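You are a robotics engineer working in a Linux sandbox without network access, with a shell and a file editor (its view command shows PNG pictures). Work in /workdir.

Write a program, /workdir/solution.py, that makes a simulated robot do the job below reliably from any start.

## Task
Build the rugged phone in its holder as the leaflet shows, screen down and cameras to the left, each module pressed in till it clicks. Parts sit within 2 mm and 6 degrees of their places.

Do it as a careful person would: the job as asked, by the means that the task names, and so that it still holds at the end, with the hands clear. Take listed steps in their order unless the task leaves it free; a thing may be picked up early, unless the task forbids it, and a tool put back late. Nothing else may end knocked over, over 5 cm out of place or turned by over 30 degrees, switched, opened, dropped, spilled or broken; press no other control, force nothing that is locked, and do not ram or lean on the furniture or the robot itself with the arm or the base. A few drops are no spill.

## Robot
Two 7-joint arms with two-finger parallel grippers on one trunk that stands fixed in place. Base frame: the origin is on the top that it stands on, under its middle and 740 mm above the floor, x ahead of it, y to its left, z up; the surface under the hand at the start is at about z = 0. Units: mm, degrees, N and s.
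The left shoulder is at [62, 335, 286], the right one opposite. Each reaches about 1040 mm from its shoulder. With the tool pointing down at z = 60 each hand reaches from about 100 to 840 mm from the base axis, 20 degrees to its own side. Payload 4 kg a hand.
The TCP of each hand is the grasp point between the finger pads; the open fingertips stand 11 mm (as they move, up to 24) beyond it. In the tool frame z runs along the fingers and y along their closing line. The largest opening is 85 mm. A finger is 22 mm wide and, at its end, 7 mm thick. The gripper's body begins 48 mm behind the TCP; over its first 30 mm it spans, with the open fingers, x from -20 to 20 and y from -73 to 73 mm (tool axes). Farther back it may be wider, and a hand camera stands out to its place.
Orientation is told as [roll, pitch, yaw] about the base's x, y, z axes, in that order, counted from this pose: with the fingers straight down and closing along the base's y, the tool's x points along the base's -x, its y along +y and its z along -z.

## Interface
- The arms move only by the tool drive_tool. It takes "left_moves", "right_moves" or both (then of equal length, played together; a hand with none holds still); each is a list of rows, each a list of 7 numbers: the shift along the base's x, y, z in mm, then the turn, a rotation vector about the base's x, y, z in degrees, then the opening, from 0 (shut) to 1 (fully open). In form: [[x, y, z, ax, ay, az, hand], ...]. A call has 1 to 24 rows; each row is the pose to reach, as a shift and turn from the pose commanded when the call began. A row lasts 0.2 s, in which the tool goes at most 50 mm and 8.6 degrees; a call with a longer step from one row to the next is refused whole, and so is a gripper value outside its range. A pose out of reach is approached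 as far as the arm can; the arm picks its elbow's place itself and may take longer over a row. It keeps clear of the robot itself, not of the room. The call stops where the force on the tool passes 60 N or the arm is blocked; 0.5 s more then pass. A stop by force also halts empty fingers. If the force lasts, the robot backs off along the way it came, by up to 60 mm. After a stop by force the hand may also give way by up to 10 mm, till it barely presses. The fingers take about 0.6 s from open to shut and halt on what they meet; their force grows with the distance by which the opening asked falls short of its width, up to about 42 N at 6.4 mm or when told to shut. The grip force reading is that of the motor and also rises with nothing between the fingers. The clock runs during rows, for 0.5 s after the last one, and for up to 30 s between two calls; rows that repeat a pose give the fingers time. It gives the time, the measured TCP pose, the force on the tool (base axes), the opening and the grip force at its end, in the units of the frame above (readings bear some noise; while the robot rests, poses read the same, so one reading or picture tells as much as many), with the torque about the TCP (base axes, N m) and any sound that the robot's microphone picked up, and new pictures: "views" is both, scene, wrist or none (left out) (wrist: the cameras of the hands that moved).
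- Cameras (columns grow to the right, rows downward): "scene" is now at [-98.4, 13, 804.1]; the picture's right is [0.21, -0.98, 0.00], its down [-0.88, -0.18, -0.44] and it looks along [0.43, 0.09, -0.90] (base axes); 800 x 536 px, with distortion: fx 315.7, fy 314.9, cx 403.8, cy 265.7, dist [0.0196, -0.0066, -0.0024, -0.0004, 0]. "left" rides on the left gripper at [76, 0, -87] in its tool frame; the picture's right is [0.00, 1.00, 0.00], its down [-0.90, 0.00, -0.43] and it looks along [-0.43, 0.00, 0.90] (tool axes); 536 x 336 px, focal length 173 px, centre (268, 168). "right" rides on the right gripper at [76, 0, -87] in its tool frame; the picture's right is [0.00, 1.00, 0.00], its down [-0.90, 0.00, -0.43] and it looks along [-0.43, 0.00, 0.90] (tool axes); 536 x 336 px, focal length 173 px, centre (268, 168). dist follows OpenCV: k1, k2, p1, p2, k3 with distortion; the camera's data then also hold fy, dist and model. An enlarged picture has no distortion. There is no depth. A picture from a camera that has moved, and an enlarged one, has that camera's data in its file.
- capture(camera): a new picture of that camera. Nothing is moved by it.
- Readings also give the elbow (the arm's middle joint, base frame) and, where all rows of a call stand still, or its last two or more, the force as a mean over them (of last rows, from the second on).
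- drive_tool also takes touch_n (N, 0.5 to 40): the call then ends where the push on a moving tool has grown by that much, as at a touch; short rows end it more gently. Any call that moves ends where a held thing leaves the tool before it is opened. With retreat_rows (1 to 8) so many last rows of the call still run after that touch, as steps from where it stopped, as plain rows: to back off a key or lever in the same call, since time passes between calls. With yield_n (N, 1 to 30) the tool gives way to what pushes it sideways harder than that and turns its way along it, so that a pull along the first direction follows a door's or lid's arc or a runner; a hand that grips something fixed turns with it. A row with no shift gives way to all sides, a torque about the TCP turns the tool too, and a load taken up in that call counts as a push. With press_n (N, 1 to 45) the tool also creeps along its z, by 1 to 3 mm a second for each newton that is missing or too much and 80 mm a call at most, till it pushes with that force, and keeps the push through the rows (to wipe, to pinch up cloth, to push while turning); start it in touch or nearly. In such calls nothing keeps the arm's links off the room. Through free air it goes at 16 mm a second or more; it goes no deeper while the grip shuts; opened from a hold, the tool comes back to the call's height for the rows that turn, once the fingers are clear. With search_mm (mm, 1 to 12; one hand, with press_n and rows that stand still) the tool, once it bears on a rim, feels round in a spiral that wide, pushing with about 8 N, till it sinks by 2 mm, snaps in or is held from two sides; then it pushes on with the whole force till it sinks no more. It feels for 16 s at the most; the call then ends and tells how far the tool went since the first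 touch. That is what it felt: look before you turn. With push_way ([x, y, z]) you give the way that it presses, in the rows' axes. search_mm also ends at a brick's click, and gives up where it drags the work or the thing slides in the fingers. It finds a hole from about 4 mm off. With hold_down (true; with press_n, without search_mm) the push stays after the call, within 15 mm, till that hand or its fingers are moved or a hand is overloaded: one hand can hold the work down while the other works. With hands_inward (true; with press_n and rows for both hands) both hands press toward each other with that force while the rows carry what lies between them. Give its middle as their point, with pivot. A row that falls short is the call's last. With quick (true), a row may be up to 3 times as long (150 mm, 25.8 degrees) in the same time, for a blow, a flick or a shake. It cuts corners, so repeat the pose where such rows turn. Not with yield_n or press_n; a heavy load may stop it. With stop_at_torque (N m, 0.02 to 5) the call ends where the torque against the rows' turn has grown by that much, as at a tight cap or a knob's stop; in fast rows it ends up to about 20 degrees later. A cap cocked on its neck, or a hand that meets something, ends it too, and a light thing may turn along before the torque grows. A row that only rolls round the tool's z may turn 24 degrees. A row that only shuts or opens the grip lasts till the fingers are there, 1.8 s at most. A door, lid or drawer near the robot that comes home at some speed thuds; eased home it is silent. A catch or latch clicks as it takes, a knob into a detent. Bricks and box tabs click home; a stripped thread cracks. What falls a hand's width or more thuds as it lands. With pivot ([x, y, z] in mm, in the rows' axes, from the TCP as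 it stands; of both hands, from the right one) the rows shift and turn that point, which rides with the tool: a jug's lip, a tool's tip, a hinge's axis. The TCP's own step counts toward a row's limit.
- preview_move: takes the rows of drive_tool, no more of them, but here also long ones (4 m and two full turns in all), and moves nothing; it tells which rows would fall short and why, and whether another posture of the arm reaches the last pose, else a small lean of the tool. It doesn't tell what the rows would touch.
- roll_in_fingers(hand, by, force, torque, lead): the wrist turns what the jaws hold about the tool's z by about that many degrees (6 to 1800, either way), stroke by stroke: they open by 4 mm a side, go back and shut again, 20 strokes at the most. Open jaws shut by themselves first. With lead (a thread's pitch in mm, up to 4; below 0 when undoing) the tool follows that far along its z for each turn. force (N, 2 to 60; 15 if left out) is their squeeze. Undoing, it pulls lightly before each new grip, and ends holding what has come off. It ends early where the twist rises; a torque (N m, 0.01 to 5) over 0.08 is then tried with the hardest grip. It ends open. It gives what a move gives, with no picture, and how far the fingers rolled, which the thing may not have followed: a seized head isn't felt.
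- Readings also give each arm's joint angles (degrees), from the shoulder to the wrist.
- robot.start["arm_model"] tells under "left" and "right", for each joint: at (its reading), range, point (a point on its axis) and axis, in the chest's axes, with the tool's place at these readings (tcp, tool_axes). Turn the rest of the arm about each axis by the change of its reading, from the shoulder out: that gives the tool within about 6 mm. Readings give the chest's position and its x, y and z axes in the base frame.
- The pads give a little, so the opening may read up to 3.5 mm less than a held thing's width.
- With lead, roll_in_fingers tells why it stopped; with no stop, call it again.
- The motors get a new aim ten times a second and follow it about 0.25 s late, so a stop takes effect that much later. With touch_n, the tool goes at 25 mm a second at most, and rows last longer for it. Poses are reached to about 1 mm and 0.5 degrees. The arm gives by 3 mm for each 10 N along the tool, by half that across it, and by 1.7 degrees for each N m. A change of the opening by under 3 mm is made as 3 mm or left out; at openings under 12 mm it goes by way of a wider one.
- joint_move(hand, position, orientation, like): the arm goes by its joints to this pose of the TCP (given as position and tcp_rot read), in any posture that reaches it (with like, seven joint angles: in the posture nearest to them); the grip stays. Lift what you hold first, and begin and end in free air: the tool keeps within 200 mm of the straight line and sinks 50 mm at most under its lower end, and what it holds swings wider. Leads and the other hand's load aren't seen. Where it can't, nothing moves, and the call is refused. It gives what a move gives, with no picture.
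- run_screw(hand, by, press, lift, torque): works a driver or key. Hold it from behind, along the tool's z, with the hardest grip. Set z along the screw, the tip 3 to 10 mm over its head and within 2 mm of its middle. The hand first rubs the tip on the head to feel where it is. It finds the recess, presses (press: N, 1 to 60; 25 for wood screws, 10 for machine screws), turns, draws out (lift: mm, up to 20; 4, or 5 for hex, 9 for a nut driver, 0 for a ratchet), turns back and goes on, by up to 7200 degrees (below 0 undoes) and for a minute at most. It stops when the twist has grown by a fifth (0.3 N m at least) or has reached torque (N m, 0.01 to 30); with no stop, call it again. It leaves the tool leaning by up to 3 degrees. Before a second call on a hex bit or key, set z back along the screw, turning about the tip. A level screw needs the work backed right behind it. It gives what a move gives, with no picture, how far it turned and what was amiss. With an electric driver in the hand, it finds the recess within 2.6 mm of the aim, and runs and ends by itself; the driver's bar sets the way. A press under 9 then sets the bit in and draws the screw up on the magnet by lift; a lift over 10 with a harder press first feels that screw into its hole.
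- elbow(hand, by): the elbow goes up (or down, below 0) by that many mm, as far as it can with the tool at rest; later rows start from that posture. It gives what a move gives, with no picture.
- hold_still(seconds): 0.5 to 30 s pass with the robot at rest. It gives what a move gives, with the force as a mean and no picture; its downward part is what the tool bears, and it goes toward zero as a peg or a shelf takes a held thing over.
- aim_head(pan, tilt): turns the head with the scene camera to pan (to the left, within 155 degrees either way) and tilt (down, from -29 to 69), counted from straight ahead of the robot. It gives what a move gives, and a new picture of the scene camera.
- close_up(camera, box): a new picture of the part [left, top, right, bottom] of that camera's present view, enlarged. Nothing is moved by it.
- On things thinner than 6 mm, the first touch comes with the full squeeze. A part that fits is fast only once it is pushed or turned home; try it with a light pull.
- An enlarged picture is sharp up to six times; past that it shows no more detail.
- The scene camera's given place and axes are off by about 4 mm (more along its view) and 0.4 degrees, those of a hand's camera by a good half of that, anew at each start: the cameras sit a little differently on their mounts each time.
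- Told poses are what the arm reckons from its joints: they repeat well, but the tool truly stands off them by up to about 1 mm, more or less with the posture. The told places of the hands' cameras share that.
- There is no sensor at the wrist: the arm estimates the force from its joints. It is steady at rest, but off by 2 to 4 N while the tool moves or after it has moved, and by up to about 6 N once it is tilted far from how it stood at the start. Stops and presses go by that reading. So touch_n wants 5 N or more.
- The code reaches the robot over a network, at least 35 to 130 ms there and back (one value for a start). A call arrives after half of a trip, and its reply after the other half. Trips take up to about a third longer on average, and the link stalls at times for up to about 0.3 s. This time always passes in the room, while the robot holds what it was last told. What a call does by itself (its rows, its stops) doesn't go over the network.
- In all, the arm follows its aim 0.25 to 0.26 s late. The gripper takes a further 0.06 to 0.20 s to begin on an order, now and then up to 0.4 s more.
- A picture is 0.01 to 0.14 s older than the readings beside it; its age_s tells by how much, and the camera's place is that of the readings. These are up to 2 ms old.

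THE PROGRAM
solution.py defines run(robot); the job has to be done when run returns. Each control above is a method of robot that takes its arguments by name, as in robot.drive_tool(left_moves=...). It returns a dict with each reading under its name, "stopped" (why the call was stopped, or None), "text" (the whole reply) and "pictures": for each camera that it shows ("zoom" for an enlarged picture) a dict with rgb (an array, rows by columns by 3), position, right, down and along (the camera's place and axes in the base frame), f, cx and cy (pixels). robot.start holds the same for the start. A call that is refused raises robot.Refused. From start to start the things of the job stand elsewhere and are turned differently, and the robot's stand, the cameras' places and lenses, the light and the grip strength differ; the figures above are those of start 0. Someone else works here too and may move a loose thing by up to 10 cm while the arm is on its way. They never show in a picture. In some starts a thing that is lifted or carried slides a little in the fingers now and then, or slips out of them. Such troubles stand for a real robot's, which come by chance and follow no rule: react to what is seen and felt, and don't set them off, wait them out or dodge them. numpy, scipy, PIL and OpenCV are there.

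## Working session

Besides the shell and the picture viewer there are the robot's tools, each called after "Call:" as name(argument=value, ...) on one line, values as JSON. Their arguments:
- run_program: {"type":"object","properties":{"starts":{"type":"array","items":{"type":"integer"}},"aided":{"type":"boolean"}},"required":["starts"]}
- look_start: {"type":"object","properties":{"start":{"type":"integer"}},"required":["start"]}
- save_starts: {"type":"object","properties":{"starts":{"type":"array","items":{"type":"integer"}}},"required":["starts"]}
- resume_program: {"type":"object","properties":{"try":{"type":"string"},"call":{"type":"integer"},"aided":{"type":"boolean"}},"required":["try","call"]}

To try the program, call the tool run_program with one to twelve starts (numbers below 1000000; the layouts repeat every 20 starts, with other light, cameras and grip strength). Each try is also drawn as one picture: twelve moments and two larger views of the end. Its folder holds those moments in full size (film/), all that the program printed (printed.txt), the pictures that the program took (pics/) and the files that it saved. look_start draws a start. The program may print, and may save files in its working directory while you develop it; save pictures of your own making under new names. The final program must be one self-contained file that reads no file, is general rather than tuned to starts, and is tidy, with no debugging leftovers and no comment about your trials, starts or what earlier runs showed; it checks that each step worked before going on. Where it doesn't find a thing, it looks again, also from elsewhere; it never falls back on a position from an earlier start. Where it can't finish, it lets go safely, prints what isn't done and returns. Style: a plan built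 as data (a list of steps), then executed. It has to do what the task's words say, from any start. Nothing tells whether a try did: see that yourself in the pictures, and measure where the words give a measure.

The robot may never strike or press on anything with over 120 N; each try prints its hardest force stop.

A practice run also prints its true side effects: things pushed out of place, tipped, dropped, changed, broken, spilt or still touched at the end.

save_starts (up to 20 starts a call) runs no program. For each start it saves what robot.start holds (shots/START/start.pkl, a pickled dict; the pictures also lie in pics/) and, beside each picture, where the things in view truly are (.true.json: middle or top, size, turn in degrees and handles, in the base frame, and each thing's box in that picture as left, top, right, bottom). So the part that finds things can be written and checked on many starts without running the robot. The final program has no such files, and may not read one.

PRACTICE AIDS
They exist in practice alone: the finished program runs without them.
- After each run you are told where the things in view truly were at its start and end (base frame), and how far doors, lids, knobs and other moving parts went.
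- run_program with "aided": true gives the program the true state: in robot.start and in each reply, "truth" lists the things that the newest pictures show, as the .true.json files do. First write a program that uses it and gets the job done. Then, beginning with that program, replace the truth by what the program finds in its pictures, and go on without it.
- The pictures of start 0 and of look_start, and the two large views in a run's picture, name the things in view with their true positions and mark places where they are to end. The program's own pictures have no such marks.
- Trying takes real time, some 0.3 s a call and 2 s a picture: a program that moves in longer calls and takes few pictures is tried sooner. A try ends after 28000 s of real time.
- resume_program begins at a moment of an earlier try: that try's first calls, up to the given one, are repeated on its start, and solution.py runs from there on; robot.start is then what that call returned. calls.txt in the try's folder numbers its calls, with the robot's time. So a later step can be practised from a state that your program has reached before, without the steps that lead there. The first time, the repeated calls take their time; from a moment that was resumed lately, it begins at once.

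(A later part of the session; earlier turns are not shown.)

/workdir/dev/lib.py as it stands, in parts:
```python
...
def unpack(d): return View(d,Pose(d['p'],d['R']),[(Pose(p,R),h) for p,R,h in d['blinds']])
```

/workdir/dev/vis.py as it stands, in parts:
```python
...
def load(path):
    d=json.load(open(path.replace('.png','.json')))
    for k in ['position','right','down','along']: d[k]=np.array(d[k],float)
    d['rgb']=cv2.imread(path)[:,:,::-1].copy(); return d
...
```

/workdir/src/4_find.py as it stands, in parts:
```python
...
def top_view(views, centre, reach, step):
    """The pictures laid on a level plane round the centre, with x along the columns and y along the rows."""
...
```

```bash
cd /workdir; cat src/3_parts.py src/4_find.py src/5_arm.py
```

```text
# ---------------------------------------------------------------- what the parts look like

SILVER, GREY, DARK, BLACK = (170, 172, 182), (135, 135, 145), (58, 58, 64), (30, 30, 32)
WHITE, CREAM, GOLD, COPPER = (225, 225, 220), (210, 205, 180), (190, 155, 80), (195, 125, 70)
ORANGE, RED, LENS = (210, 120, 55), (165, 45, 42), (32, 36, 80)
OLIVE, GREEN, BLUE = (85, 108, 62), (55, 90, 72), (45, 65, 115)
BROWN, RUST, MAT = (90, 65, 25), (145, 70, 40), (25, 125, 175)
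SIGNS = (-1, 1)


@dataclass(frozen=True)
class Face:
    """A level rectangle or disc on a part. With a depth it is the top of a solid."""
    u: float
    v: float
    z: float
    length: float
    width: float
    colour: tuple = None
    depth: float = 0.0
    corner: float = 0.5
    sharp: bool = True

    @property
    def is_disc(self):
        return self.width == 0

    @property
    def half(self):
        return np.array([self.length, self.width or self.length]) / 2

    def outline(self):
        if self.is_disc:
            angle = np.linspace(0, 2 * np.pi, 48, endpoint=False)
            unit = np.c_[np.cos(angle), np.sin(angle)]
        else:
            unit = np.array([(-1, -1), (1, -1), (1, 1), (-1, 1)])
        return unit * self.half + (self.u, self.v)

    def edges(self):
        middle = np.array([self.u, self.v, self.z])
        if self.is_disc:
            angle = np.linspace(0, 2 * np.pi, int(8 + 2 * self.length), endpoint=False)
            cos, sin = np.cos(angle), np.sin(angle)
            return middle + self.length / 2 * np.c_[cos, sin, 0 * cos], np.c_[-sin, cos, 0 * cos]
        edges = []
        for along, across in (np.eye(3)[:2], np.eye(3)[1::-1]):
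            run, offset = self.half @ along[:2] - self.corner, self.half @ across[:2] * across
            if run > 0.6:
                edges += [line_edge(middle + side * offset - run * along, middle + side * offset + run * along,
                                    int(2.5 * np.sqrt(run)) + 1) for side in (-1, 1)]
        return join(edges)

    def solid(self):
        half = np.r_[self.half * (0.85 if self.is_disc else 1.0), self.depth / 2]
        return Pose((self.u, self.v, self.z - self.depth / 2)), half


def disc(u, v, z, diameter, colour=None, **more):
    return Face(u, v, z, diameter, 0, colour, **more)


def stripes(count, pitch, z, length, width, colour):
    return [Face(0, (k - (count - 1) / 2) * pitch, z, length, width, colour) for k in range(count)]


def lens(v, z, ring, glass, pupil):
    return [disc(0, v, z, ring, SILVER), disc(0, v, z, glass, BLACK), disc(0, v, z, pupil, LENS)]


def camera_faces(size, height, colour):
    top = height + 1.25
    return [Face(0, 0, height - 0.1, size - 0.13, size - 0.13, colour, height),
            disc(0, 0, top, 0.82 * size, BLACK, sharp=False), *lens(0, top, 0.685 * size, 0.49 * size, 0.211 * size)]


def pad(u, v, length, width, colour=GOLD, rim=BLACK):
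    """A seat on a circuit board: a flat pad inside a rim."""
    return [Face(u, v, 2, length + 3, width + 3, rim, sharp=False), Face(u, v, 2.05, length + 0.12, width + 0.12, colour)]


def pocket(u, v, length, width):
    """A seat on the frame's floor."""
    return [Face(u, v, 4, length + 3.4, width and width + 3.4, BLACK, sharp=False),
            Face(u, v, 4.25, length + 0.3, width and width + 0.35, GREY)]


FACES = {
    "holder": [Face(0, 0, 6, 194, 100, SILVER, corner=8, sharp=False), Face(0, 0, 20, 135.7, 47.7, DARK, 14, 2),
               *[Face(80 * end, 0, 20, 7, 27, ORANGE, sharp=False) for end in SIGNS],
               *[Face(52 * end, 36 * side, 20, 12, 7, ORANGE, sharp=False) for end in SIGNS for side in SIGNS]],
    "frame": [Face(0, 0, 3.8, 151.8, 63.8, GREY, 3.8, 11), *pocket(-67.5, 17.5, 8, 11), *pocket(-67.5, 0, 8, 14),
              *pocket(-67.5, -18, 9, 0), *pocket(-35.5, 0, 48, 52), *pocket(18, 0, 52, 48),
              *pocket(58.5, 13, 21, 22), *pocket(58.5, -13, 21, 22),
              Face(-35.5, 0, 4.05, 30, 34, ORANGE), Face(18, 0, 4.05, 44, 40, DARK)],
    "antenna": [Face(0, 0, 4.85, 7.9, 10.9, CREAM, 4.85, 1), *stripes(3, 3, 5.15, 6, 1.3, GOLD)],
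    "earpiece": [Face(0, 0, 4.9, 7.95, 13.95, DARK, 4.9, 1), Face(0, 0, 5.05, 6, 11, SILVER),
                 *stripes(5, 1.8, 5.15, 4, 1, BLACK)],
    "motor": [disc(0, 0, 4.1, 9, SILVER, depth=4.1), disc(0, 0, 4.25, 6.9, DARK)],
    "board": [Face(0, 0, 1.85, 47.7, 51.8, GREEN, 1.85, 1), *pad(-15.5, 16, 9, 9), *pad(-15.5, 0, 11, 11),
              *pad(-15.5, -17, 13, 13), *pad(4, 17, 14.4, 12.2, BLACK, SILVER), *pad(4, -17, 14, 12, GOLD, SILVER),
              *pad(19, 12, 6, 10), *pad(19, -14, 6, 10), Face(4, 1, 6, 13.9, 13, SILVER, 4, 1)],
    "speaker": [Face(0, 0, 5.3, 20.6, 21.7, DARK, 5.3, 3), Face(0, 0, 6.1, 15, 17, SILVER, corner=2),
                *stripes(7, 1.857, 6.15, 10, 1, BLACK)],
    "charge": [Face(0, 0, 1.85, 20.7, 21.8, BLUE, 1.85, 1), *pad(-5.5, -1, 6, 10),
               Face(5.5, 0, 5, 9, 11, SILVER, 3, sharp=False)],
    "card": [Face(0, 0, 3.85, 13.9, 11.9, WHITE, 3.85, 1), Face(0, 0, 4.1, 9, 7, GOLD),
             *stripes(3, 2.33, 4.15, 9, 1.3, BROWN)],
    "shield": [Face(0, 0, 3.85, 13.9, 11.9, COPPER, 3.85, 1),
               *[disc(4 * end, 3 * side, 4.1, 1.15, BLACK) for end in SIGNS for side in SIGNS]],
    "small": camera_faces(9, 5, DARK),
    "medium": camera_faces(11, 5.5, GOLD),
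    "large": camera_faces(13, 6, SILVER),
    "cell": [Face(0, 0, 5.7, 51.6, 47.7, DARK, 5.7, 2), Face(-22, -13.95, 6.05, 7.5, 10.6, GOLD),
             Face(6, -10, 6.3, 26.4, 22.5), Face(-9, 18.7, 6, 28, 4.4, GREY, sharp=False),
             Face(0, 11.5, 6, 44, 4, (100, 100, 102), sharp=False)],
    "ribbon": [Face(0, 0, 5.65, 63.5, 9.1, ORANGE), Face(0, 0, 7.7, 13.9, 9.1, ORANGE, 2),
               *[Face(34.75 * end, 0, 7, 6, 10, DARK, 7, sharp=False) for end in SIGNS],
               *[Face(34.7 * end, 0, 7.15, 5, 9, SILVER) for end in SIGNS]],
    "link": [Face(3, 0, 5.4, 12.1, 8.1, RED, 1), Face(-6, 0, 7, 6, 10, RED, 7, sharp=False),
             Face(-6, 0, 7.15, 5, 9, SILVER)],
    "coil": [Face(0, 0, 2.4, 25.9, 21.95, DARK, 2.4, 1), disc(0, 0, 3, 18.35, ORANGE), disc(0, 0, 3, 7.85, DARK)],
    "cover": [Face(0, 0, 11.6, 151.4, 63.4, OLIVE, 11.6, 11), disc(-51, 16, 12.1, 7.55, DARK),
              disc(-51, 0, 12.1, 9.25, DARK), disc(-51, -17, 12.1, 10.9, DARK), Face(-51, 0, 12.2, 18.4, 50.6),
              disc(-24, 0, 12.1, 12.7), Face(28, 0, 12.2, 50.4, 18.5)],
    "grip": [Face(0, 0, 3.85, 49.8, 17.9, ORANGE, 3.85, 4), *stripes(4, 2.5, 4.1, 36, 1.33, RUST)],
    "reader": [disc(0, 0, 4, 12, GOLD, depth=4), disc(0, 0, 4.1, 10, BLACK)],
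    "window": [Face(0, 0, 3.8, 17.9, 49.8, DARK, 3.8, 4),
               *[face for v in (-16.45, 0, 16.45) for face in lens(v, 4.2, 10.8, 7.75, 3.3)]],
}


# ---------------------------------------------------------------- finding a part

class Model:
    """The faces of a part as edges to fit, solids that hide, and a drawing to search for."""

    def __init__(self, faces):
        self.faces = faces
        self.edges = join([face.edges() for face in faces if face.sharp])
        self.solids = [(pose, half - 0.15) for pose, half in (face.solid() for face in faces if face.depth)]
        outline = np.vstack([face.outline() for face in faces])
        self.half = np.abs(outline).max(0)
        self.top = max(face.z for face in faces)
        self.level = float(np.median(self.edges[0][:, 2]))
        self.radius = float(np.linalg.norm(outline, axis=1).max())

    def corners(self, pose, margin=0.0):
        box = [(u, v, z) for u in SIGNS for v in SIGNS for z in (0, 1)] * np.r_[self.half + margin, self.top]
        return pose.apply(box)

    def solids_at(self, pose):
        return [(pose @ middle, half) for middle, half in self.solids]

    def drawing(self, yaw, step):
        """The part seen from above on a mat, and where it covers the mat."""
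        fine, reach = 4, int(self.radius / step) + 5
        size = (2 * reach + 1) * fine
        image = np.full((size, size, 4), (*MAT, 0), np.uint8)
        for face in self.faces:
            if face.colour:
                corners = face.outline() @ turn((0, 0, yaw))[:2, :2].T * fine / step + (size - 1) / 2
                cv2.fillConvexPoly(image, np.round(corners * 16).astype(np.int32), (*face.colour, 255), shift=4)
        image = cv2.resize(image, (size // fine,) * 2, interpolation=cv2.INTER_AREA).astype(np.float32)
        return np.ascontiguousarray(image[..., :3]), image[..., 3] / 255


def top_view(views, centre, reach, step):
    """The pictures laid on a level plane round the centre, with x along the columns and y along the rows."""
    x, y = (np.arange(-int(r / step), int(r / step) + 1) * step for r in np.broadcast_to(reach, 2))
    points = np.stack(np.broadcast_arrays(x[None], y[:, None], 0.0), axis=-1) + centre
    image = np.zeros(points.shape, np.float32)
    for view in views:
        pixels = view.project(points)
        blur = 0.4 * step * view.pixels_per_mm(centre)
        source = cv2.GaussianBlur(view.rgb, (0, 0), blur)
        at = (pixels - 0.5).astype(np.float32)
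        inside = view.contains(pixels, 1)
        image[inside] = cv2.remap(source, at[..., 0], at[..., 1], cv2.INTER_LINEAR)[inside]
    return image, points


def edge_field(image):
    """The direction of the edges at each pixel, whichever of their sides is the brighter."""
    smooth = cv2.GaussianBlur(image, (0, 0), 0.7)
    dx, dy = (cv2.Sobel(smooth, cv2.CV_32F, *order) / 8 for order in ((1, 0), (0, 1)))
    energy = (dx * dx + dy * dy).sum(2, keepdims=True)
    return np.dstack([(dx * dx - dy * dy).sum(2), (2 * dx * dy).sum(2)]) / (energy + 150)


def likeness(model, image, yaws, step):
    """For each pixel, how like the part its colours and edges are (1 at best), and at which yaw."""
    def correlate(a, b):
        return cv2.filter2D(a, -1, b, borderType=cv2.BORDER_CONSTANT)

    field = edge_field(image)
    sums, squares, energy = image.sum(2), (image ** 2).sum(2), (field ** 2).sum(2)
    scores = []
    for yaw in yaws:
        drawing, cover = model.drawing(yaw, step)
        inner = cv2.erode(cover, np.ones((3, 3))) + 0.2 * cover
        outer = cv2.dilate(cover, np.ones((5, 5)))
        count = 3 * inner.sum()
        colours = cv2.GaussianBlur(drawing, (0, 0), 0.6)
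        colours -= (colours.sum(2) * inner).sum() / count
        variance = correlate(squares, inner) - correlate(sums, inner) ** 2 / count
        colour = sum(correlate(image[..., k], colours[..., k] * inner) for k in range(3))
        colour /= np.sqrt((np.maximum(variance, 0) + 30 * count) * ((colours ** 2).sum(2) * inner).sum())
        lines = edge_field(drawing)
        shape = sum(correlate(field[..., k], lines[..., k] * outer) for k in range(2))
        shape /= np.sqrt((correlate(energy, outer) + 0.02 * outer.sum()) * ((lines ** 2).sum(2) * outer).sum())
        scores.append((colour + shape) / 2)
    return np.max(scores, axis=0), np.asarray(yaws)[np.argmax(scores, axis=0)]


def search(model, views, centre, reach, yaws, step, count=1):
    """The likeliest poses of a part whose foot is within reach of the centre, each with its score."""
    margin = model.radius + 4 * step
    image, points = top_view(views, np.add(centre, (0, 0, model.level)), np.add(reach, margin), step)
    score, yaw = likeness(model, image, yaws, step)
    score[np.any(np.abs(points - centre)[..., :2] > np.add(reach, step), axis=2)] = -1
    found = []
    for _ in range(count):
        best = np.unravel_index(score.argmax(), score.shape)
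        found.append((float(score[best]), Pose.level(*points[best][:2], centre[2], yaw[best])))
        score[np.linalg.norm(points - points[best], axis=2) < model.half.min()] = -1
    return found


def candidates(model, views, centre, reach, count=8):
    """Searches a wide area at any yaw, first roughly and then finely."""
    size = np.sqrt(model.half.prod()) * 2
    rough, fine = max(1.0, size / 22), max(0.45, size / 50)
    turn_step = float(np.clip(np.degrees(2.5 * rough / model.radius), 6, 22.5))
    found = []
    for _, pose in search(model, views, centre, reach, np.arange(0, 360, turn_step), rough, count):
        yaws = np.add.outer([0, 90, 180, 270], np.linspace(-0.7, 0.7, 5) * turn_step).ravel() + pose.yaw
        found += search(model, views, pose.p, 2 * rough, yaws, fine)
    return sorted(found, key=lambda hit: -hit[0])


MODELS = {name: Model(faces) for name, faces in FACES.items()}


# ---------------------------------------------------------------- the arms

class Trouble(Exception):
    """A step that did not work out; it may be tried again."""


FULL_OPENING = 85.0
FINGERS_DOWN = np.diag([-1.0, 1.0, -1.0])
WRIST_BEHIND_TCP = 309.5
WRIST_RANGE = (244.0, 724.0)
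TWIST_SLACK = 25.0


def tool_pose(position, yaw, lean=(0, 0)):
    """The tool pointing down, turned by yaw and then leant about its own x and y."""
    return Pose(position, turn((0, 0, yaw)) @ FINGERS_DOWN @ turn((*lean, 0)))


def yaw_and_lean(pose):
    """The reverse of tool_pose."""
    down = np.array([0, 0, -1.0]) @ pose.R
    axis = np.cross(down, (0, 0, 1))
    lean = axis * np.degrees(np.arctan2(np.linalg.norm(axis), down[2])) / max(np.linalg.norm(axis), 1e-9)
    return Pose(R=pose.R @ turn(-lean) @ FINGERS_DOWN).yaw, lean[:2]


class Arm:
    """One arm with its gripper and its hand camera."""

    def __init__(self, robot, side):
        self.robot, self.side = robot, side
        self.reading = robot.start
        self.aim, self.opening_aim = self.pose, FULL_OPENING
        model = robot.start["arm_model"][side]
        self.shoulder = np.array([*model["point"][0][:2], model["point"][1][2]]) + robot.start["chest position"]
        self.roll_sign = np.sign(model["axis"][6][2])
        picture = robot.start["pictures"][side]
        self.mount = self.pose.inverse() @ camera_pose(picture)
        self.wide_picture = picture

    @property
    def pose(self):
        angles = self.reading[self.side + "_tcp_rot"]
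        return Pose(self.reading[self.side + "_position"],
                    Rotation.from_euler("xyz", angles, degrees=True).as_matrix() @ FINGERS_DOWN)

    @property
    def opening(self):
        return self.reading[self.side + "_opening"]

    @property
    def push(self):
        return self.reading[self.side + "_wrist_force"][2]

    def wrist(self, pose):
        return pose.apply((0, 0, -WRIST_BEHIND_TCP)) - self.shoulder

    def reaches(self, pose):
        return WRIST_RANGE[0] <= np.linalg.norm(self.wrist(pose)) <= WRIST_RANGE[1]

    def polar(self, pose):
        """A pose as the wrist's radius and bearing from the shoulder, height, twist and lean.

        The last joint runs from end to end as the twist goes from 0 to 360.
        """
        x, y, _ = self.wrist(pose)
        bearing = np.degrees(np.arctan2(y, x))
        yaw, lean = yaw_and_lean(pose)
        return np.r_[np.hypot(x, y), bearing, pose.p[2], (yaw - bearing) % 360, lean]

    def from_polar(self, radius, bearing, height, twist, *lean):
        R = tool_pose((0, 0, 0), twist + bearing, lean).R
        position = self.shoulder + turn((0, 0, bearing))[:, 0] * radius + WRIST_BEHIND_TCP * R[:, 2]
        return Pose((*position[:2], height), R)

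    def path_to(self, target, stride):
        """Poses along an arc round the shoulder, which stays in reach where both of its ends are."""
        start, end = self.polar(self.aim), self.polar(target)
        by_joint = 180 + self.roll_sign * self.reading[self.side + "_joint angles"][6]
        start[3] = by_joint + wrap(start[3] - by_joint)
        short_way = start[3] + wrap(end[3] - start[3])
        if -TWIST_SLACK < short_way < 360 + TWIST_SLACK or abs(short_way - start[3]) < 10:
            end[3] = short_way
        change = end - start
        length = max(np.linalg.norm(target.p - self.aim.p), np.radians(abs(change[1])) * max(start[0], end[0]))
        angle = abs(change[1] + change[3]) + np.linalg.norm(change[4:])
        count = int(max(length / stride, angle / 7.5)) + 1
        return [self.from_polar(*(start + change * k / count)) for k in range(1, count + 1)]

    def drive(self, poses, opening=None, **options):
        """Plays poses as rows; the aim is what the robot was last told."""
        self.opening_aim = self.opening_aim if opening is None else float(np.clip(opening, 0, FULL_OPENING))
        rows = [[*map(float, pose.p - self.aim.p), *map(float, turn_vector(pose.R @ self.aim.R.T)),
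                 self.opening_aim / FULL_OPENING] for pose in poses]
        self.reading = self.robot.drive_tool(**{self.side + "_moves": rows}, **options)
        self.aim = poses[-1]
        if self.reading["stopped"] or "out of reach" in self.reading["text"]:
            self.aim = self.pose
            raise Trouble(f"the {self.side} arm did not finish a move: {self.reading['stopped'] or 'out of reach'}")

    def go(self, target, opening=None, stride=40.0):
        poses = self.path_to(target, stride) + [target]
        for first in range(0, len(poses), 20):
            self.drive(poses[first:first + 20], opening)

    def set_opening(self, opening):
        self.drive([self.aim] * 3, opening)

    def park(self):
        """Up and out of the other arm's way, with the camera looking down on the table."""
        inward = -np.sign(self.shoulder[1])
        self.go(self.from_polar(250, 15 * inward, 480, -20 * inward, 0, 0), FULL_OPENING)

    def finger_blinds(self):
        """Boxes round the fingers and the palm, in the tool frame."""
        gap, tip = self.opening / 2, tip_reach(self.opening)
        boxes = [((0, 0, -75), (38, 75, 28))]
        for side in SIGNS:
            boxes += [((0, side * (gap + 3.5), tip - 20), (11.3, 3.8, 20.3)),
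                      ((0, side * (gap + 12), tip - 42), (14, 10, 30)),
                      ((0, side * (gap / 2 + 22), -35), (20, gap / 2 + 20, 22))]
        return [(Pose(middle), np.array(half)) for middle, half in boxes]

    def look(self, points):
        """An enlarged picture that holds these points."""
        tool = self.pose
        camera = tool @ self.mount
        picture = close_up(self.robot, self.side, View(self.wide_picture, camera), points)
        return View(picture, camera, [(tool @ pose, half) for pose, half in self.finger_blinds()])


def camera_pose(picture):
    axes = np.column_stack([picture["right"], picture["down"], picture["along"]])
    return Pose(picture["position"], Rotation.from_matrix(axes).as_matrix())


def close_up(robot, camera, wide, points):
    pixels = np.clip(wide.project(np.asarray(points, float)), 0, wide.size)
    low, high = pixels.min(0), pixels.max(0)
    size = wide.size * np.clip(np.max((high - low) / wide.size), 1 / 6, 1)
    corner = np.clip((low + high - size) / 2, 0, wide.size - size)
    return robot.close_up(camera=camera, box=[*map(float, corner), *map(float, corner + size)])["pictures"]["zoom"]
```

```bash
cd /workdir; cat solution.py | tail -75; cat dev/lib.py dev/det.py dev/layouts.py
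```

```text
        rows = [[*map(float, pose.p - self.aim.p), *map(float, turn_vector(pose.R @ self.aim.R.T)),
                 self.opening_aim / FULL_OPENING] for pose in poses]
        self.reading = self.robot.drive_tool(**{self.side + "_moves": rows}, **options)
        self.aim = poses[-1]
        if self.reading["stopped"] or "out of reach" in self.reading["text"]:
            self.aim = self.pose
            raise Trouble(f"the {self.side} arm did not finish a move: {self.reading['stopped'] or 'out of reach'}")

    def go(self, target, opening=None, stride=40.0):
        poses = self.path_to(target, stride) + [target]
        for first in range(0, len(poses), 20):
            self.drive(poses[first:first + 20], opening)

    def set_opening(self, opening):
        self.drive([self.aim] * 3, opening)

    def park(self):
        """Up and out of the other arm's way, with the camera looking down on the table."""
        inward = -np.sign(self.shoulder[1])
        self.go(self.from_polar(250, 15 * inward, 480, -20 * inward, 0, 0), FULL_OPENING)

    def finger_blinds(self):
        """Boxes round the fingers and the palm, in the tool frame."""
        gap, tip = self.opening / 2, tip_reach(self.opening)
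        boxes = [((0, 0, -75), (38, 75, 28))]
        for side in SIGNS:
            boxes += [((0, side * (gap + 3.5), tip - 20), (11.3, 3.8, 20.3)),
                      ((0, side * (gap + 12), tip - 42), (14, 10, 30)),
                      ((0, side * (gap / 2 + 22), -35), (20, gap / 2 + 20, 22))]
        return [(Pose(middle), np.array(half)) for middle, half in boxes]

    def look(self, points):
        """An enlarged picture that holds these points."""
        tool = self.pose
        camera = tool @ self.mount
        picture = close_up(self.robot, self.side, View(self.wide_picture, camera), points)
        return View(picture, camera, [(tool @ pose, half) for pose, half in self.finger_blinds()])


def camera_pose(picture):
    axes = np.column_stack([picture["right"], picture["down"], picture["along"]])
    return Pose(picture["position"], Rotation.from_matrix(axes).as_matrix())


def close_up(robot, camera, wide, points):
    pixels = np.clip(wide.project(np.asarray(points, float)), 0, wide.size)
    low, high = pixels.min(0), pixels.max(0)
    size = wide.size * np.clip(np.max((high - low) / wide.size), 1 / 6, 1)
    corner = np.clip((low + high - size) / 2, 0, wide.size - size)
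    return robot.close_up(camera=camera, box=[*map(float, corner), *map(float, corner + size)])["pictures"]["zoom"]


import pickle
np.set_printoptions(precision=2, suppress=True, linewidth=170)
def pack(v): return dict(rgb=v.rgb,f=v.f,cx=v.centre[0],cy=v.centre[1],p=v.camera.p,R=v.camera.R,blinds=[(b.p,b.R,h) for b,h in v.blinds])
def run(robot):
    out={'truth':robot.start.get('truth')}
    arms=[Arm(robot,s) for s in('left','right')]
    for a in arms:
        a.park(); print(a.side,a.pose.p,a.reading[a.side+'_joint angles'],a.reading[a.side+'_elbow'])
    for a in arms:
        V=[];W=[]
        for w in (13,43,85):
            a.set_opening(w)
            v=a.look(a.pose.apply(pad_edges(a.opening)[0]*[1.6,1.15,1.15])); V.append(View(dict(rgb=v.rgb,f=v.f,cx=v.centre[0],cy=v.centre[1]),a.mount)); W.append(a.opening)
        out['fingers_'+a.side]=([pack(v) for v in V],W)
        m,s=calibrate_mount(V,W); d=a.mount.inverse()@m; print(a.side,d.p,turn_vector(d.R),s,W); a.mount=m
    tiles=[]
    for a in arms:
        for x in (180,320,460):
            for y in ((120,380,600) if a.side=='left' else (-110,-360)):
                tiles.append(pack(a.look([(x+i*80,y+j*135,15) for i in SIGNS for j in SIGNS])))
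    out['tiles']=tiles
    r=robot.capture(camera='scene')
    pickle.dump(out,open('data.pkl','wb'))
import glob,pickle,sys
for _f in sorted(glob.glob('/workdir/src/[0-4]_*.py')): exec(compile(open(_f).read(),_f,'exec'))
from vis import save,mont
np.set_printoptions(precision=2, suppress=True, linewidth=170)
def toldcam(p): return Pose(p['position'],np.c_[p['right'],p['down'],p['along']])
def toolof(p): return Pose(p['tcp'],p['R'])
def overlay(v,P,scale=1,col=(255,0,255)):
    im=cv2.resize(v.rgb,None,fx=scale,fy=scale,interpolation=cv2.INTER_CUBIC)
    for q in v.project(P)*scale:
        if abs(q).max()<5000: cv2.circle(im,(int((q[0]-.5)*16),int((q[1]-.5)*16)),14,col,-1,cv2.LINE_AA,4)
    return im
def mounts(S):
    M={}
    for h in('left','right'):
        F=S['fingers_'+h]; told=toolof(F[0]).inverse()@toldcam(F[0])
        V=[View(p,told) for p in F]
        M[h],sup=calibrate_mount(V,[p['w'] for p in F])
        d=told.inverse()@M[h]
        print(h,'told',told.p,'fit',M[h].p,turn_vector(d.R),sup)
    return M
def unpack(d): return View(d,Pose(d['p'],d['R']),[(Pose(p,R),h) for p,R,h in d['blinds']])
from lib import *
import layouts,time
NAME=dict(frame='screen frame',antenna='antenna block',earpiece='earpiece',motor='vibration coin motor',board='main board',speaker='loudspeaker',charge='charge board',card='card module',shield='copper shield',small='small camera',medium='medium camera',large='large camera',cell='phone cell',ribbon='orange bridge ribbon',link='red power link',coil='charging coil',cover='green back cover',grip='orange finger grip',reader='fingerprint reader',window='camera window',holder='holder')
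TR=layouts.full()
if __name__=='__main__':
  for s in map(int,sys.argv[1:]):
    D=pickle.load(open(f'../runs/008_start{s}/data.pkl','rb'))
    for h in('left','right'):
        V,W=D['fingers_'+h];m,sup=calibrate_mount([unpack(v) for v in V],W); print(h,round(sup,2),end=' ')
    V=[unpack(v) for v in D['tiles']]; V=V[9:]+V[:9]
    t0=time.time(); o=[]
    for n,m in MODELS.items():
        c=candidates(m,V,np.array([300,100,0 if n in('cover','holder') else 13.]),(260,540))
        t=TR[s%20].get(NAME[n])
        if t is None: t=np.r_[c[0][1].p[:2],c[0][1].yaw]
        good=[x for x in c if np.linalg.norm(x[1].p[:2]-t[:2])<6]; bad=[x for x in c if np.linalg.norm(x[1].p[:2]-t[:2])>=6]
        o.append(f"{n} {good[0][0] if good else 0:.2f}/{bad[0][0]:.2f}"+(f" y{wrap(good[0][1].yaw-t[2],180):.0f}" if good else '')+(' !!!' if not good or good[0][0]<bad[0][0]+.03 else ''))
    print(s,round(time.time()-t0),'s:','; '.join(o))
import json, numpy as np
def truth(s):
    T={}
    for c in ['scene','left','right']:
        d=json.load(open(f'/workdir/shots/{s}/pics/000_{c}.true.json'))
        for t in d['things']: T[t['name']]=np.array([*t['centre'][:2],t['yaw']])
    return T
def fit(A,B):
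    a=A.mean(0);b=B.mean(0);H=(A-a).T@(B-b)
    th=np.arctan2(H[0,1]-H[1,0],H[0,0]+H[1,1]);R=np.array([[np.cos(th),-np.sin(th)],[np.sin(th),np.cos(th)]])
    return R,b-R@a,np.degrees(th)
LM=['antenna block','card module','charge board','copper shield','earpiece','fingerprint reader','large camera','loudspeaker','medium camera','red power link','small camera','vibration coin motor']
RM=['main board','phone cell','charging coil','orange bridge ribbon','camera window','orange finger grip']
def full():
    T=[truth(s) for s in range(20)]
    T[0]['orange finger grip']=np.array([350,-291,-88.])
    for G in (LM,RM):
        M={n:T[0][n] for n in G if n in T[0]}
        for it in range(3):
            acc={}
            for t in T:
                c=[n for n in M if n in t]
                R,o,th=fit(np.array([t[n][:2] for n in c]),np.array([M[n][:2] for n in c]))
                for n in G:
                    if n in t: acc.setdefault(n,[]).append([*(R@t[n][:2]+o),t[n][2]+th])
            M={n:np.mean(v,0) for n,v in acc.items()}
        for t in T:
            c=[n for n in M if n in t]
            R,o,th=fit(np.array([M[n][:2] for n in c]),np.array([t[n][:2] for n in c]))
            for n in G: t[n]=np.array([*(R@M[n][:2]+o),M[n][2]+th])
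    return T
if __name__=='__main__':
    T=full()
    for s,t in enumerate(T):
        o=[]
        for n,p in t.items():
            dl=np.hypot(p[0]-60,p[1]-330);dr=np.hypot(p[0]-60,p[1]+330)
            own=dl if n in LM else dr
            if own<245: o.append(f"{n.split()[0] if n.split()[0] not in('orange','red') else n.split()[-1]}:{dl:.0f}/{dr:.0f}"+('!!' if max(dl,dr)>720 else ''))
        print(s,' '.join(o))
```

```bash
cd /workdir; ls runs/008_start0 runs/007_start15; ls shots/0 shots/0/pics; cat shots/0/pics/000_scene.true.json | head -c 3500; python dev/layouts.py | head -60
```

```text
runs/007_start15:
calls.txt
film
film.png
pics
printed.txt
shots.pkl
solution.py

runs/008_start0:
calls.txt
data.pkl
film
film.png
pics
printed.txt
solution.py
shots/0:
pics
start.pkl

shots/0/pics:
000_left.json
000_left.png
000_left.true.json
000_right.json
000_right.png
000_right.true.json
000_scene.json
000_scene.png
000_scene.true.json
{"time_s": 0.0, "things": [{"name": "screen frame", "centre": [247.0, -41.0, 16.0], "size": [152.0, 64.0, 6.0], "yaw": -91.0, "tilt": 0, "foot_top_z": [13.0, 19.0], "box": [420, 268, 479, 301]}, {"name": "antenna block", "centre": [302.0, 216.0, 16.0], "size": [8.0, 11.0, 5.0], "yaw": -111.0, "tilt": 0, "foot_top_z": [13.0, 18.0]}, {"name": "main board", "centre": [304.0, -188.0, 16.0], "size": [48.0, 52.0, 6.0], "yaw": -88.0, "tilt": 0, "foot_top_z": [13.0, 19.0], "box": [497, 266, 515, 285]}, {"name": "charge board", "centre": [314.0, 267.0, 16.0], "size": [21.0, 22.0, 6.0], "yaw": -99.0, "tilt": 0, "foot_top_z": [13.0, 19.0], "box": [342, 240, 351, 248]}, {"name": "loudspeaker", "centre": [157.0, 144.0, 16.0], "size": [21.0, 22.0, 6.0], "yaw": -102.0, "tilt": 0, "foot_top_z": [13.0, 19.0], "box": [370, 297, 381, 307]}, {"name": "copper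 shield", "centre": [290.0, 165.0, 15.0], "size": [14.0, 12.0, 4.0], "yaw": -106.0, "tilt": 0, "foot_top_z": [13.0, 17.0], "box": [376, 254, 383, 259]}, {"name": "card module", "centre": [169.0, 195.0, 15.0], "size": [14.0, 12.0, 4.0], "yaw": -98.0, "tilt": 0, "foot_top_z": [13.0, 17.0], "box": [355, 291, 361, 297]}, {"name": "large camera", "centre": [241.0, 231.0, 17.0], "size": [13.0, 13.0, 7.0], "yaw": -105.0, "tilt": 0, "foot_top_z": [13.0, 20.0], "box": [349, 264, 356, 271]}, {"name": "medium camera", "centre": [193.0, 296.0, 16.0], "size": [11.0, 11.0, 7.0], "yaw": -111.0, "tilt": 0, "foot_top_z": [13.0, 20.0], "box": [321, 276, 327, 281]}, {"name": "small camera", "centre": [277.0, 115.0, 16.0], "size": [9.0, 9.0, 6.0], "yaw": -103.0, "tilt": 0, "foot_top_z": [13.0, 19.0]}, {"name": "phone cell", "centre": [220.0, -189.0, 17.0], "size": [52.0, 48.0, 7.0], "yaw": -90.0, "tilt": 0, "foot_top_z": [13.0, 20.0], "box": [494, 293, 516, 314]}, {"name": "charging coil", "centre": [218.0, -265.0, 14.0], "size": [26.0, 22.0, 3.0], "yaw": -87.0, "tilt": 0, "foot_top_z": [13.0, 16.0], "box": [529, 306, 540, 315]}, {"name": "red power link", "centre": [228.0, 174.0, 17.0], "size": [18.0, 10.0, 7.0], "yaw": -104.0, "tilt": 0, "foot_top_z": [13.0, 20.0], "box": [367, 272, 374, 278]}, {"name": "orange bridge ribbon", "centre": [298.0, -292.0, 17.0], "size": [76.0, 10.0, 8.0], "yaw": -91.0, "tilt": 0, "foot_top_z": [13.0, 21.0], "box": [531, 279, 561, 288]}, {"name": "green back cover", "centre": [460.0, -107.0, 7.0], "size": [152.0, 64.0, 13.0], "yaw": -91.0, "tilt": 0, "foot_top_z": [0.0, 13.0], "box": [455, 212, 508, 240]}, {"name": "camera window", "centre": [233.0, -327.0, 15.0], "size": [18.0, 50.0, 4.0], "yaw": -85.0, "tilt": 0, "foot_top_z": [13.0, 17.0], "box": [555, 300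, 564, 319]}]}0 loudspeaker:210/484 card:174/536 large:207/589 medium:138/640 phone:543/213 charging:616/170 link:229/531 ribbon:666/241 camera:679/173 earpiece:200/641 vibration:148/588
1 loudspeaker:132/720 link:209/767!! fingerprint:187/721!! card:166/771!! vibration:208/824!!
2 earpiece:189/644 charge:244/681 card:226/523 large:221/602 medium:140/610 phone:597/173 charging:670/150 ribbon:717/232 camera:734/175!! vibration:181/566
3 camera:457/235
4 vibration:217/666 loudspeaker:229/562 card:217/614 medium:229/718 charging:603/214 camera:657/182
5 phone:616/172 charging:692/171 camera:754/209!!
6 earpiece:186/671 charge:242/713 card:219/552 large:216/632 medium:135/632 phone:612/236 charging:684/221 vibration:174/591 camera:748/244!!
7 loudspeaker:141/752!! card:189/801!! small:223/718 charging:455/240 link:212/777!! camera:517/205 fingerprint:176/733!! vibration:239/850!!
8 loudspeaker:237/537 card:230/589 phone:588/174 charging:664/176 vibration:234/641 camera:724/214!!
9 screen:448/232 earpiece:140/522 antenna:164/542 charge:113/571 copper:215/517 large:184/490 medium:185/476 charging:699/242 link:236/459 vibration:220/441
10 earpiece:217/691 card:236/572 large:243/653 medium:162/652 phone:638/230 charging:710/225 vibration:196/611
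11 vibration:176/599 earpiece:180/680 main:615/243 charge:234/727!! card:222/566 large:214/646 medium:133/635 phone:611/160 charging:687/160 camera:748/200!!
12 loudspeaker:226/689 card:214/731!! medium:227/819!! charging:462/229 camera:525/185 vibration:214/775!!
13 earpiece:210/678 card:238/559 large:239/640 medium:158/638 phone:577/235 charging:617/164 ribbon:698/198 vibration:195/598 camera:667/125 grip:741/242!!
14 vibration:218/811!! loudspeaker:129/713 card:171/761!! small:230/679 link:205/738!! fingerprint:175/693 camera:486/220
15 camera:646/217
16 loudspeaker:228/665 camera:668/229
17 vibration:167/756!! loudspeaker:118/653 card:135/704 large:215/753!! medium:207/808!! small:242/652 link:189/695 fingerprint:180/649 camera:524/217
18 vibration:208/812!! loudspeaker:136/708 card:168/760!! link:213/753!! fingerprint:193/707
19 earpiece:243/720 main:608/230 loudspeaker:243/552 card:212/599 medium:181/695 phone:627/147 charging:701/174 vibration:190/647 camera:757/225!!
```

View /workdir/start0/pics/000_scene.png

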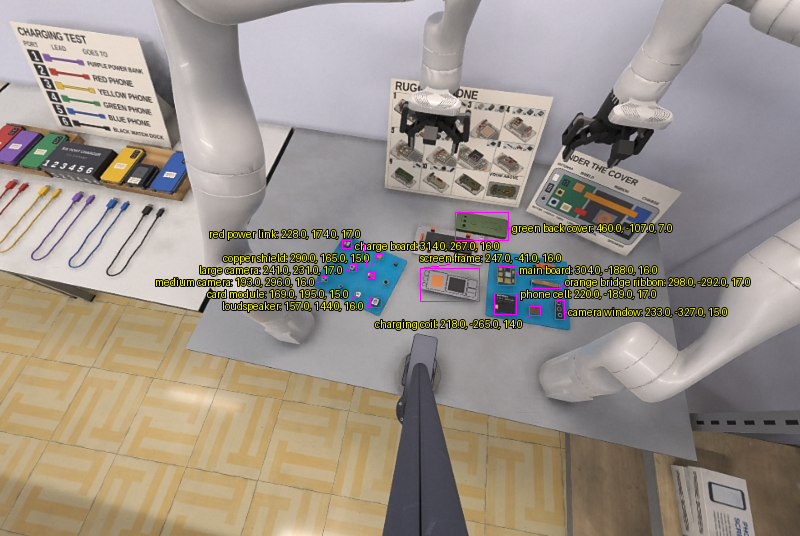

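```bash
cd /workdir/dev; cat vis.py; cat > t1.py <<'E'
from lib import *
s=int(sys.argv[1])
D=pickle.load(open(f'../runs/008_start{s}/data.pkl','rb'))
V=[unpack(v) for v in D['tiles']]; V=V[9:]+V[:9]
print(V[0].size,[round(v.f) for v in V])
im,pts=top_view(V,np.array([300,100,17.]),(280,560),0.8)
cv2.imwrite('../pics/top.png',cv2.cvtColor(np.ascontiguousarray(np.clip(im,0,255).astype(np.uint8).transpose(1,0,2)[::-1,::-1]),cv2.COLOR_RGB2BGR))
E
python t1.py 0; cat ../runs/008_start0/printed.txt; cat ../runs/008_start0/calls.txt | head -40
```

```text
import numpy as np, cv2, json
def load(path):
    d=json.load(open(path.replace('.png','.json')))
    for k in ['position','right','down','along']: d[k]=np.array(d[k],float)
    d['rgb']=cv2.imread(path)[:,:,::-1].copy(); return d
def proj(pic,P):
    d=np.asarray(P,float)-pic['position']; z=d@pic['along']
    x=(d@pic['right'])/z; y=(d@pic['down'])/z
    if 'dist' in pic:
        k1,k2,p1,p2,k3=pic['dist']; r2=x*x+y*y; k=1+k1*r2+k2*r2*r2+k3*r2**3
        x,y=x*k+2*p1*x*y+p2*(r2+2*x*x), y*k+p1*(r2+2*y*y)+2*p2*x*y
    return np.stack([pic['cx']+pic['f']*x, pic['cy']+pic.get('fy',pic['f'])*y],-1)
def ortho(pic,c,yaw,z,w,h,res=0.1):
    a=np.radians(yaw); u=np.array([np.cos(a),np.sin(a),0]); v=np.array([-np.sin(a),np.cos(a),0])
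    xs=(np.arange(int(w/res))+.5)*res-w/2; ys=h/2-(np.arange(int(h/res))+.5)*res
    P=np.array([c[0],c[1],z])+xs[None,:,None]*u+ys[:,None,None]*v
    q=proj(pic,P).astype(np.float32)-0.5
    return cv2.remap(pic['rgb'],q[...,0],q[...,1],cv2.INTER_CUBIC)
def grid(im,res,step=10):
    im=im.copy(); H,W=im.shape[:2]
    for k in range(-30,31):
        x=int(W/2+k*step/res); y=int(H/2-k*step/res)
        if 0<=x<W: cv2.line(im,(x,0),(x,8),(255,0,0),1); cv2.putText(im,str(k*step),(x+2,18),0,0.4,(255,0,0))
        if 0<=y<H: cv2.line(im,(0,y),(8,y),(255,0,0),1); cv2.putText(im,str(k*step),(10,y+4),0,0.4,(255,0,0))
    return im
def save(path,im): cv2.imwrite(path,np.ascontiguousarray(im[:,:,::-1]))
import pickle
def mont(ims,cols,fn,names=None,scale=1):
    o=[]
    H=max(i.shape[0] for i in ims);W=max(i.shape[1] for i in ims)
    for k,im in enumerate(ims):
        b=np.zeros((H,W,3),np.uint8); b[:im.shape[0],:im.shape[1]]=im if im.ndim==3 else im[...,None]
        if scale!=1: b=cv2.resize(b,None,fx=scale,fy=scale,interpolation=cv2.INTER_AREA if scale<1 else cv2.INTER_CUBIC)
        if names: cv2.putText(b,str(names[k]),(5,b.shape[0]-6),0,0.5,(255,0,0))
        o.append(b)
    while len(o)%cols: o.append(o[0]*0)
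    save(fn,np.vstack([np.hstack(o[i:i+cols]) for i in range(0,len(o),cols)]))
[536 336] [731, 760, 929, 962, 1035, 1036, 739, 768, 795, 942, 976, 919, 1035, 1036, 1036]
left [300.8 265.6 479.6] [0.9, -7.2, -10.8, 81.2, -1.6, 105.7, 162.9] [6.0, 335.9, 703.1]
right [ 301.5 -265.   479.8] [-71.8, 20.9, -120.2, 80.0, 19.1, 109.7, 131.8] [91.2, -472.2, 681.0]
left [-0.49 -3.13  1.84] [-0.08  0.1   0.21] 0.9814814814814815 [12.7, 42.8, 85.3]
right [-3.17  0.    1.59] [-0.22  0.1   0.39] 0.9740740740740741 [12.5, 43.5, 85.3]
1 2.6 s drive_tool
2 4.7 s drive_tool
3 6.5 s drive_tool
4 6.5 s close_up
5 8.1 s drive_tool
6 8.2 s close_up
7 9.7 s drive_tool
8 9.8 s close_up
9 11.8 s drive_tool
10 11.9 s close_up
11 13.4 s drive_tool
12 13.5 s close_up
13 15.1 s drive_tool
14 15.1 s close_up
15 15.4 s close_up
16 15.5 s close_up
17 15.6 s close_up
18 15.6 s close_up
19 15.7 s close_up
20 15.8 s close_up
21 15.8 s close_up
22 15.9 s close_up
23 16.0 s close_up
24 16.1 s close_up
25 16.1 s close_up
26 16.2 s close_up
27 16.3 s close_up
28 16.3 s close_up
29 16.4 s close_up
30 16.5 s capture
```

View /workdir/pics/top.png

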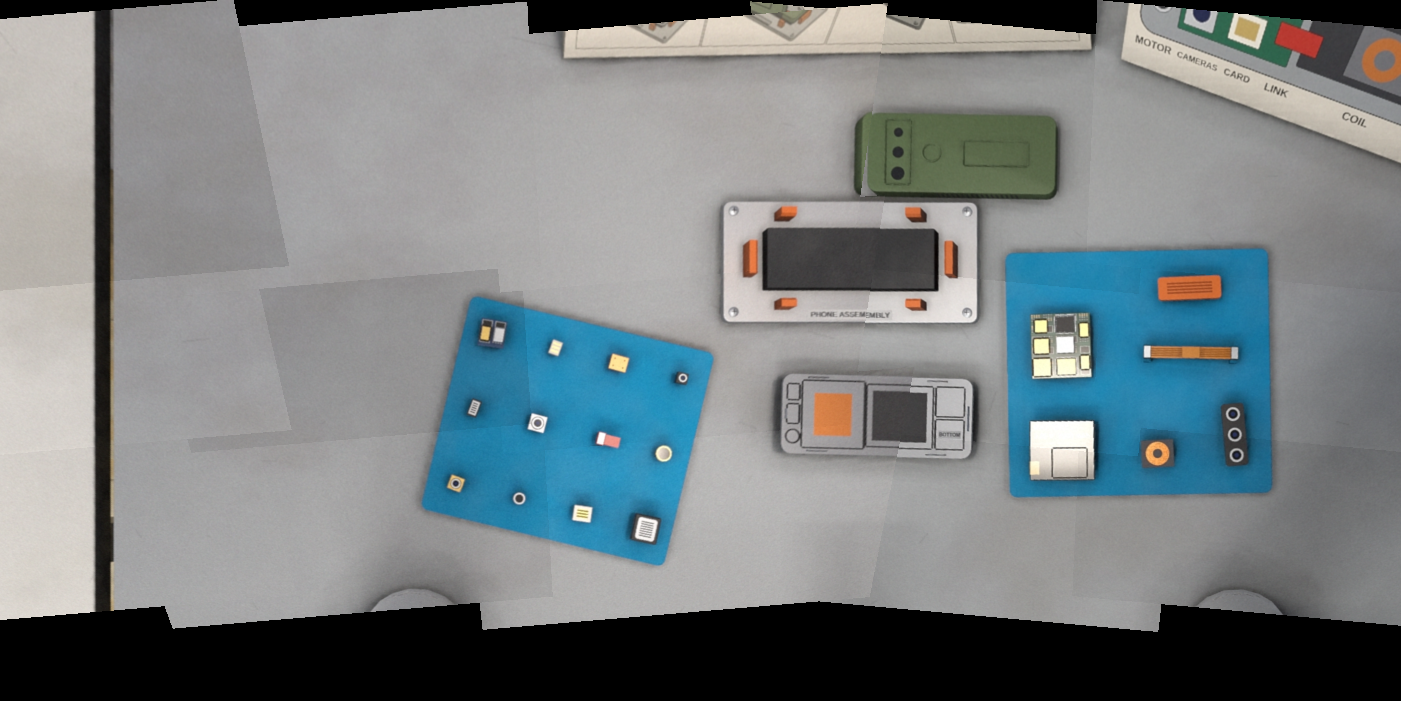

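```bash
cd /workdir; df -h . | tail -1; python - <<'E'
import pickle,numpy as np
s=pickle.load(open('shots/15/start.pkl','rb'))
for h in('left','right'):
    m=s['arm_model'][h]
    print(h,np.round(m['at'],1)); print(np.round(m['point'],1)); print(np.round(m['axis'],2)); print(m['tcp'])
E
grep -n "joint_move" -r runs/00[5-7]*/solution.py | head; sed -n 1,60p runs/007_start15/printed.txt | cut -c1-220
```

```text
/dev/vda        252G  2.0G   80G   3% /
left [-11.   33.5 -50.2  81.   25.8  77.4 139.9]
[[  60.   330.  -128.3]
 [  59.   335.3    0. ]
 [ 171.6  363.6  175.6]
 [ 282.2  381.   353.8]
 [ 434.5  245.1  311. ]
 [ 513.5  178.4  287.9]
 [ 513.5  178.2  120.4]]
[[ 0.    0.   -1.  ]
 [-0.19  0.98  0.  ]
 [ 0.54  0.11  0.83]
 [ 0.51  0.75 -0.42]
 [ 0.75 -0.63 -0.22]
 [ 0.64  0.76  0.  ]
 [ 0.   -0.   -1.  ]]
[513.6, 178.2, -21.6]
right [ -0.8  20.  -37.7  88.   12.4  76.2 141.8]
[[  60.  -330.  -128.3]
 [  59.9 -335.4    0. ]
 [ 131.8 -342.7  197.7]
 [ 200.1 -338.6  396.8]
 [ 355.7 -208.4  348.6]
 [ 436.5 -144.7  323.5]
 [ 436.5 -144.3  156. ]]
[[ 0.    0.    1.  ]
 [ 0.01  1.    0.  ]
 [-0.34  0.   -0.94]
 [-0.56  0.8   0.21]
 [-0.76 -0.6   0.24]
 [-0.62  0.79  0.  ]
 [-0.   -0.    1.  ]]
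[436.6, -144.1, 14.0]
time_s: 3.1
left_position: [255.9, 84.8, 89.6]
left_tcp_rot: [0.2, 0.0, -93.9]
left_wrist_force: [-0.7, -2.0, -0.6]
left_ft_torque: [0.58, -0.12, 0.09]
left_opening: 81.1
left_finger_force: 0.1
left_joint angles: [5.8, 42.4, -67.1, 127.0, 55.4, 49.2, 164.4]
left_elbow: [339.0, 310.9, 601.0]
right_position: [436.5, -144.2, 299.6]
right_tcp_rot: [0.1, 0.0, 0.0]
right_wrist_force: [-0.2, 0.0, -0.1]
right_ft_torque: [-0.01, -0.02, 0.0]
right_opening: 85.0
right_finger_force: 0.0
right_joint angles: [-0.8, 20.0, -37.7, 88.0, 12.4, 76.2, 141.8]
right_elbow: [200.0, -339.1, 683.1]
left joints allow a turn about the tool's z of: [30.0, -360.0]
chest position: [-0.0, -0.1, 285.7]
chest axes: [[1.0, 0.0, 0.0], [0.0, 1.0, 0.0], [0.0, 0.0, 1.0]]
head pan, tilt: [-9.3, 67.0]
['stopped', 'text', 'time_s', 'left_position', 'left_tcp_rot', 'left_wrist_force', 'left_ft_torque', 'left_opening', 'left_finger_force', 'left_joint angles', 'left_elbow', 'right_position', 'right_tcp_rot', 'right_wrist
down t 4.5 p [256.6  84.6  26.6] F [-0.3 -0.9 -1.3] w 81.1 grip 0.1 stop None {}
grip t 6.2 p [256.5  84.5  26.8] F [-1.  -1.8 -1.6] w 64.0 grip 31.6 stop None {}
lift t 7.2 p [256.3  84.7  70.4] F [-0.4 -1.2  0.3] w 64.0 grip 31.4 stop None {}
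over t 9.8 p [372.6  29.8  40.5] F [-0.2 -1.9 -0.5] w 64.0 grip 31.5 stop None {}
touch t 12.7 p [372.7  29.5  33.8] F [-0.3 -1.2  0.6] w 64.0 grip 31.3 stop stopped in row 12 (left hand): the force on the tool changed by as much as was asked; the commanded pose now lies on the row's line, as far alon
time_s: 12.7
left_position: [372.7, 29.5, 33.8]
left_tcp_rot: [-0.1, -0.1, -90.0]
left_wrist_force: [-0.3, -1.2, 0.6]
left_ft_torque: [0.26, -0.11, 0.22]
left_opening: 64.0
left_finger_force: 31.3
left_joint angles: [7.6, 58.1, -60.5, 107.2, 62.6, 56.2, 172.2]
left_elbow: [412.1, 292.2, 513.0]
right_position: [436.5, -144.1, 299.6]
right_tcp_rot: [0.1, 0.0, 0.0]
right_wrist_force: [0.0, 0.0, -0.1]
right_ft_torque: [0.02, 0.02, -0.01]
right_opening: 85.0
right_finger_force: 0.0
right_joint angles: [-0.8, 20.0, -37.7, 88.0, 12.4, 76.2, 141.8]
right_elbow: [200.0, -339.1, 683.1]
left joints allow a turn about the tool's z of: [10.0, -360.0]
chest position: [-0.0, -0.1, 285.7]
chest axes: [[1.0, 0.0, 0.0], [0.0, 1.0, 0.0], [0.0, 0.0, 1.0]]
head pan, tilt: [-9.3, 67.0]
stopped in row 12 (left hand): the force on the tool changed by as much as was asked; the commanded pose now lies on the row's line, as far along as the tool got
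open t 14.2 p [372.7  29.5  33.7] F [-0.2 -1.6 -0.2] w 76.8 grip 0.1 stop None {}
down t 19.3 p [483.8 260.9  39.6] F [-1.1 -1.7  0.3] w 17.9 grip 0.1 stop None {}
grip t 21.1 p [483.8 260.9  39.5] F [-1.1 -1.7  0.4] w 8.2 grip 31.0 stop None {}
lift t 22.0 p [483.3 261.6  70.9] F [-2.  -0.4  0.6] w 8.2 grip 30.3 stop None {}
over t 25.0 p [390.9  97.6  54.3] F [-1.4 -0.8 -0.2] w 8.2 grip 30.8 stop None {}
touch t 27.8 p [390.9  97.6  51.4] F [-1.  -0.3  1.2] w 8.2 grip 30.5 stop stopped in row 11 (left hand): the force on the tool changed by as much as was asked; the commanded pose now lies on the row's line, as far along
time_s: 27.8
left_position: [390.9, 97.6, 51.4]
left_tcp_rot: [-0.1, 0.0, 0.3]
left_wrist_force: [-1.0, -0.3, 1.2]
left_ft_torque: [0.0, 0.01, 0.16]
```

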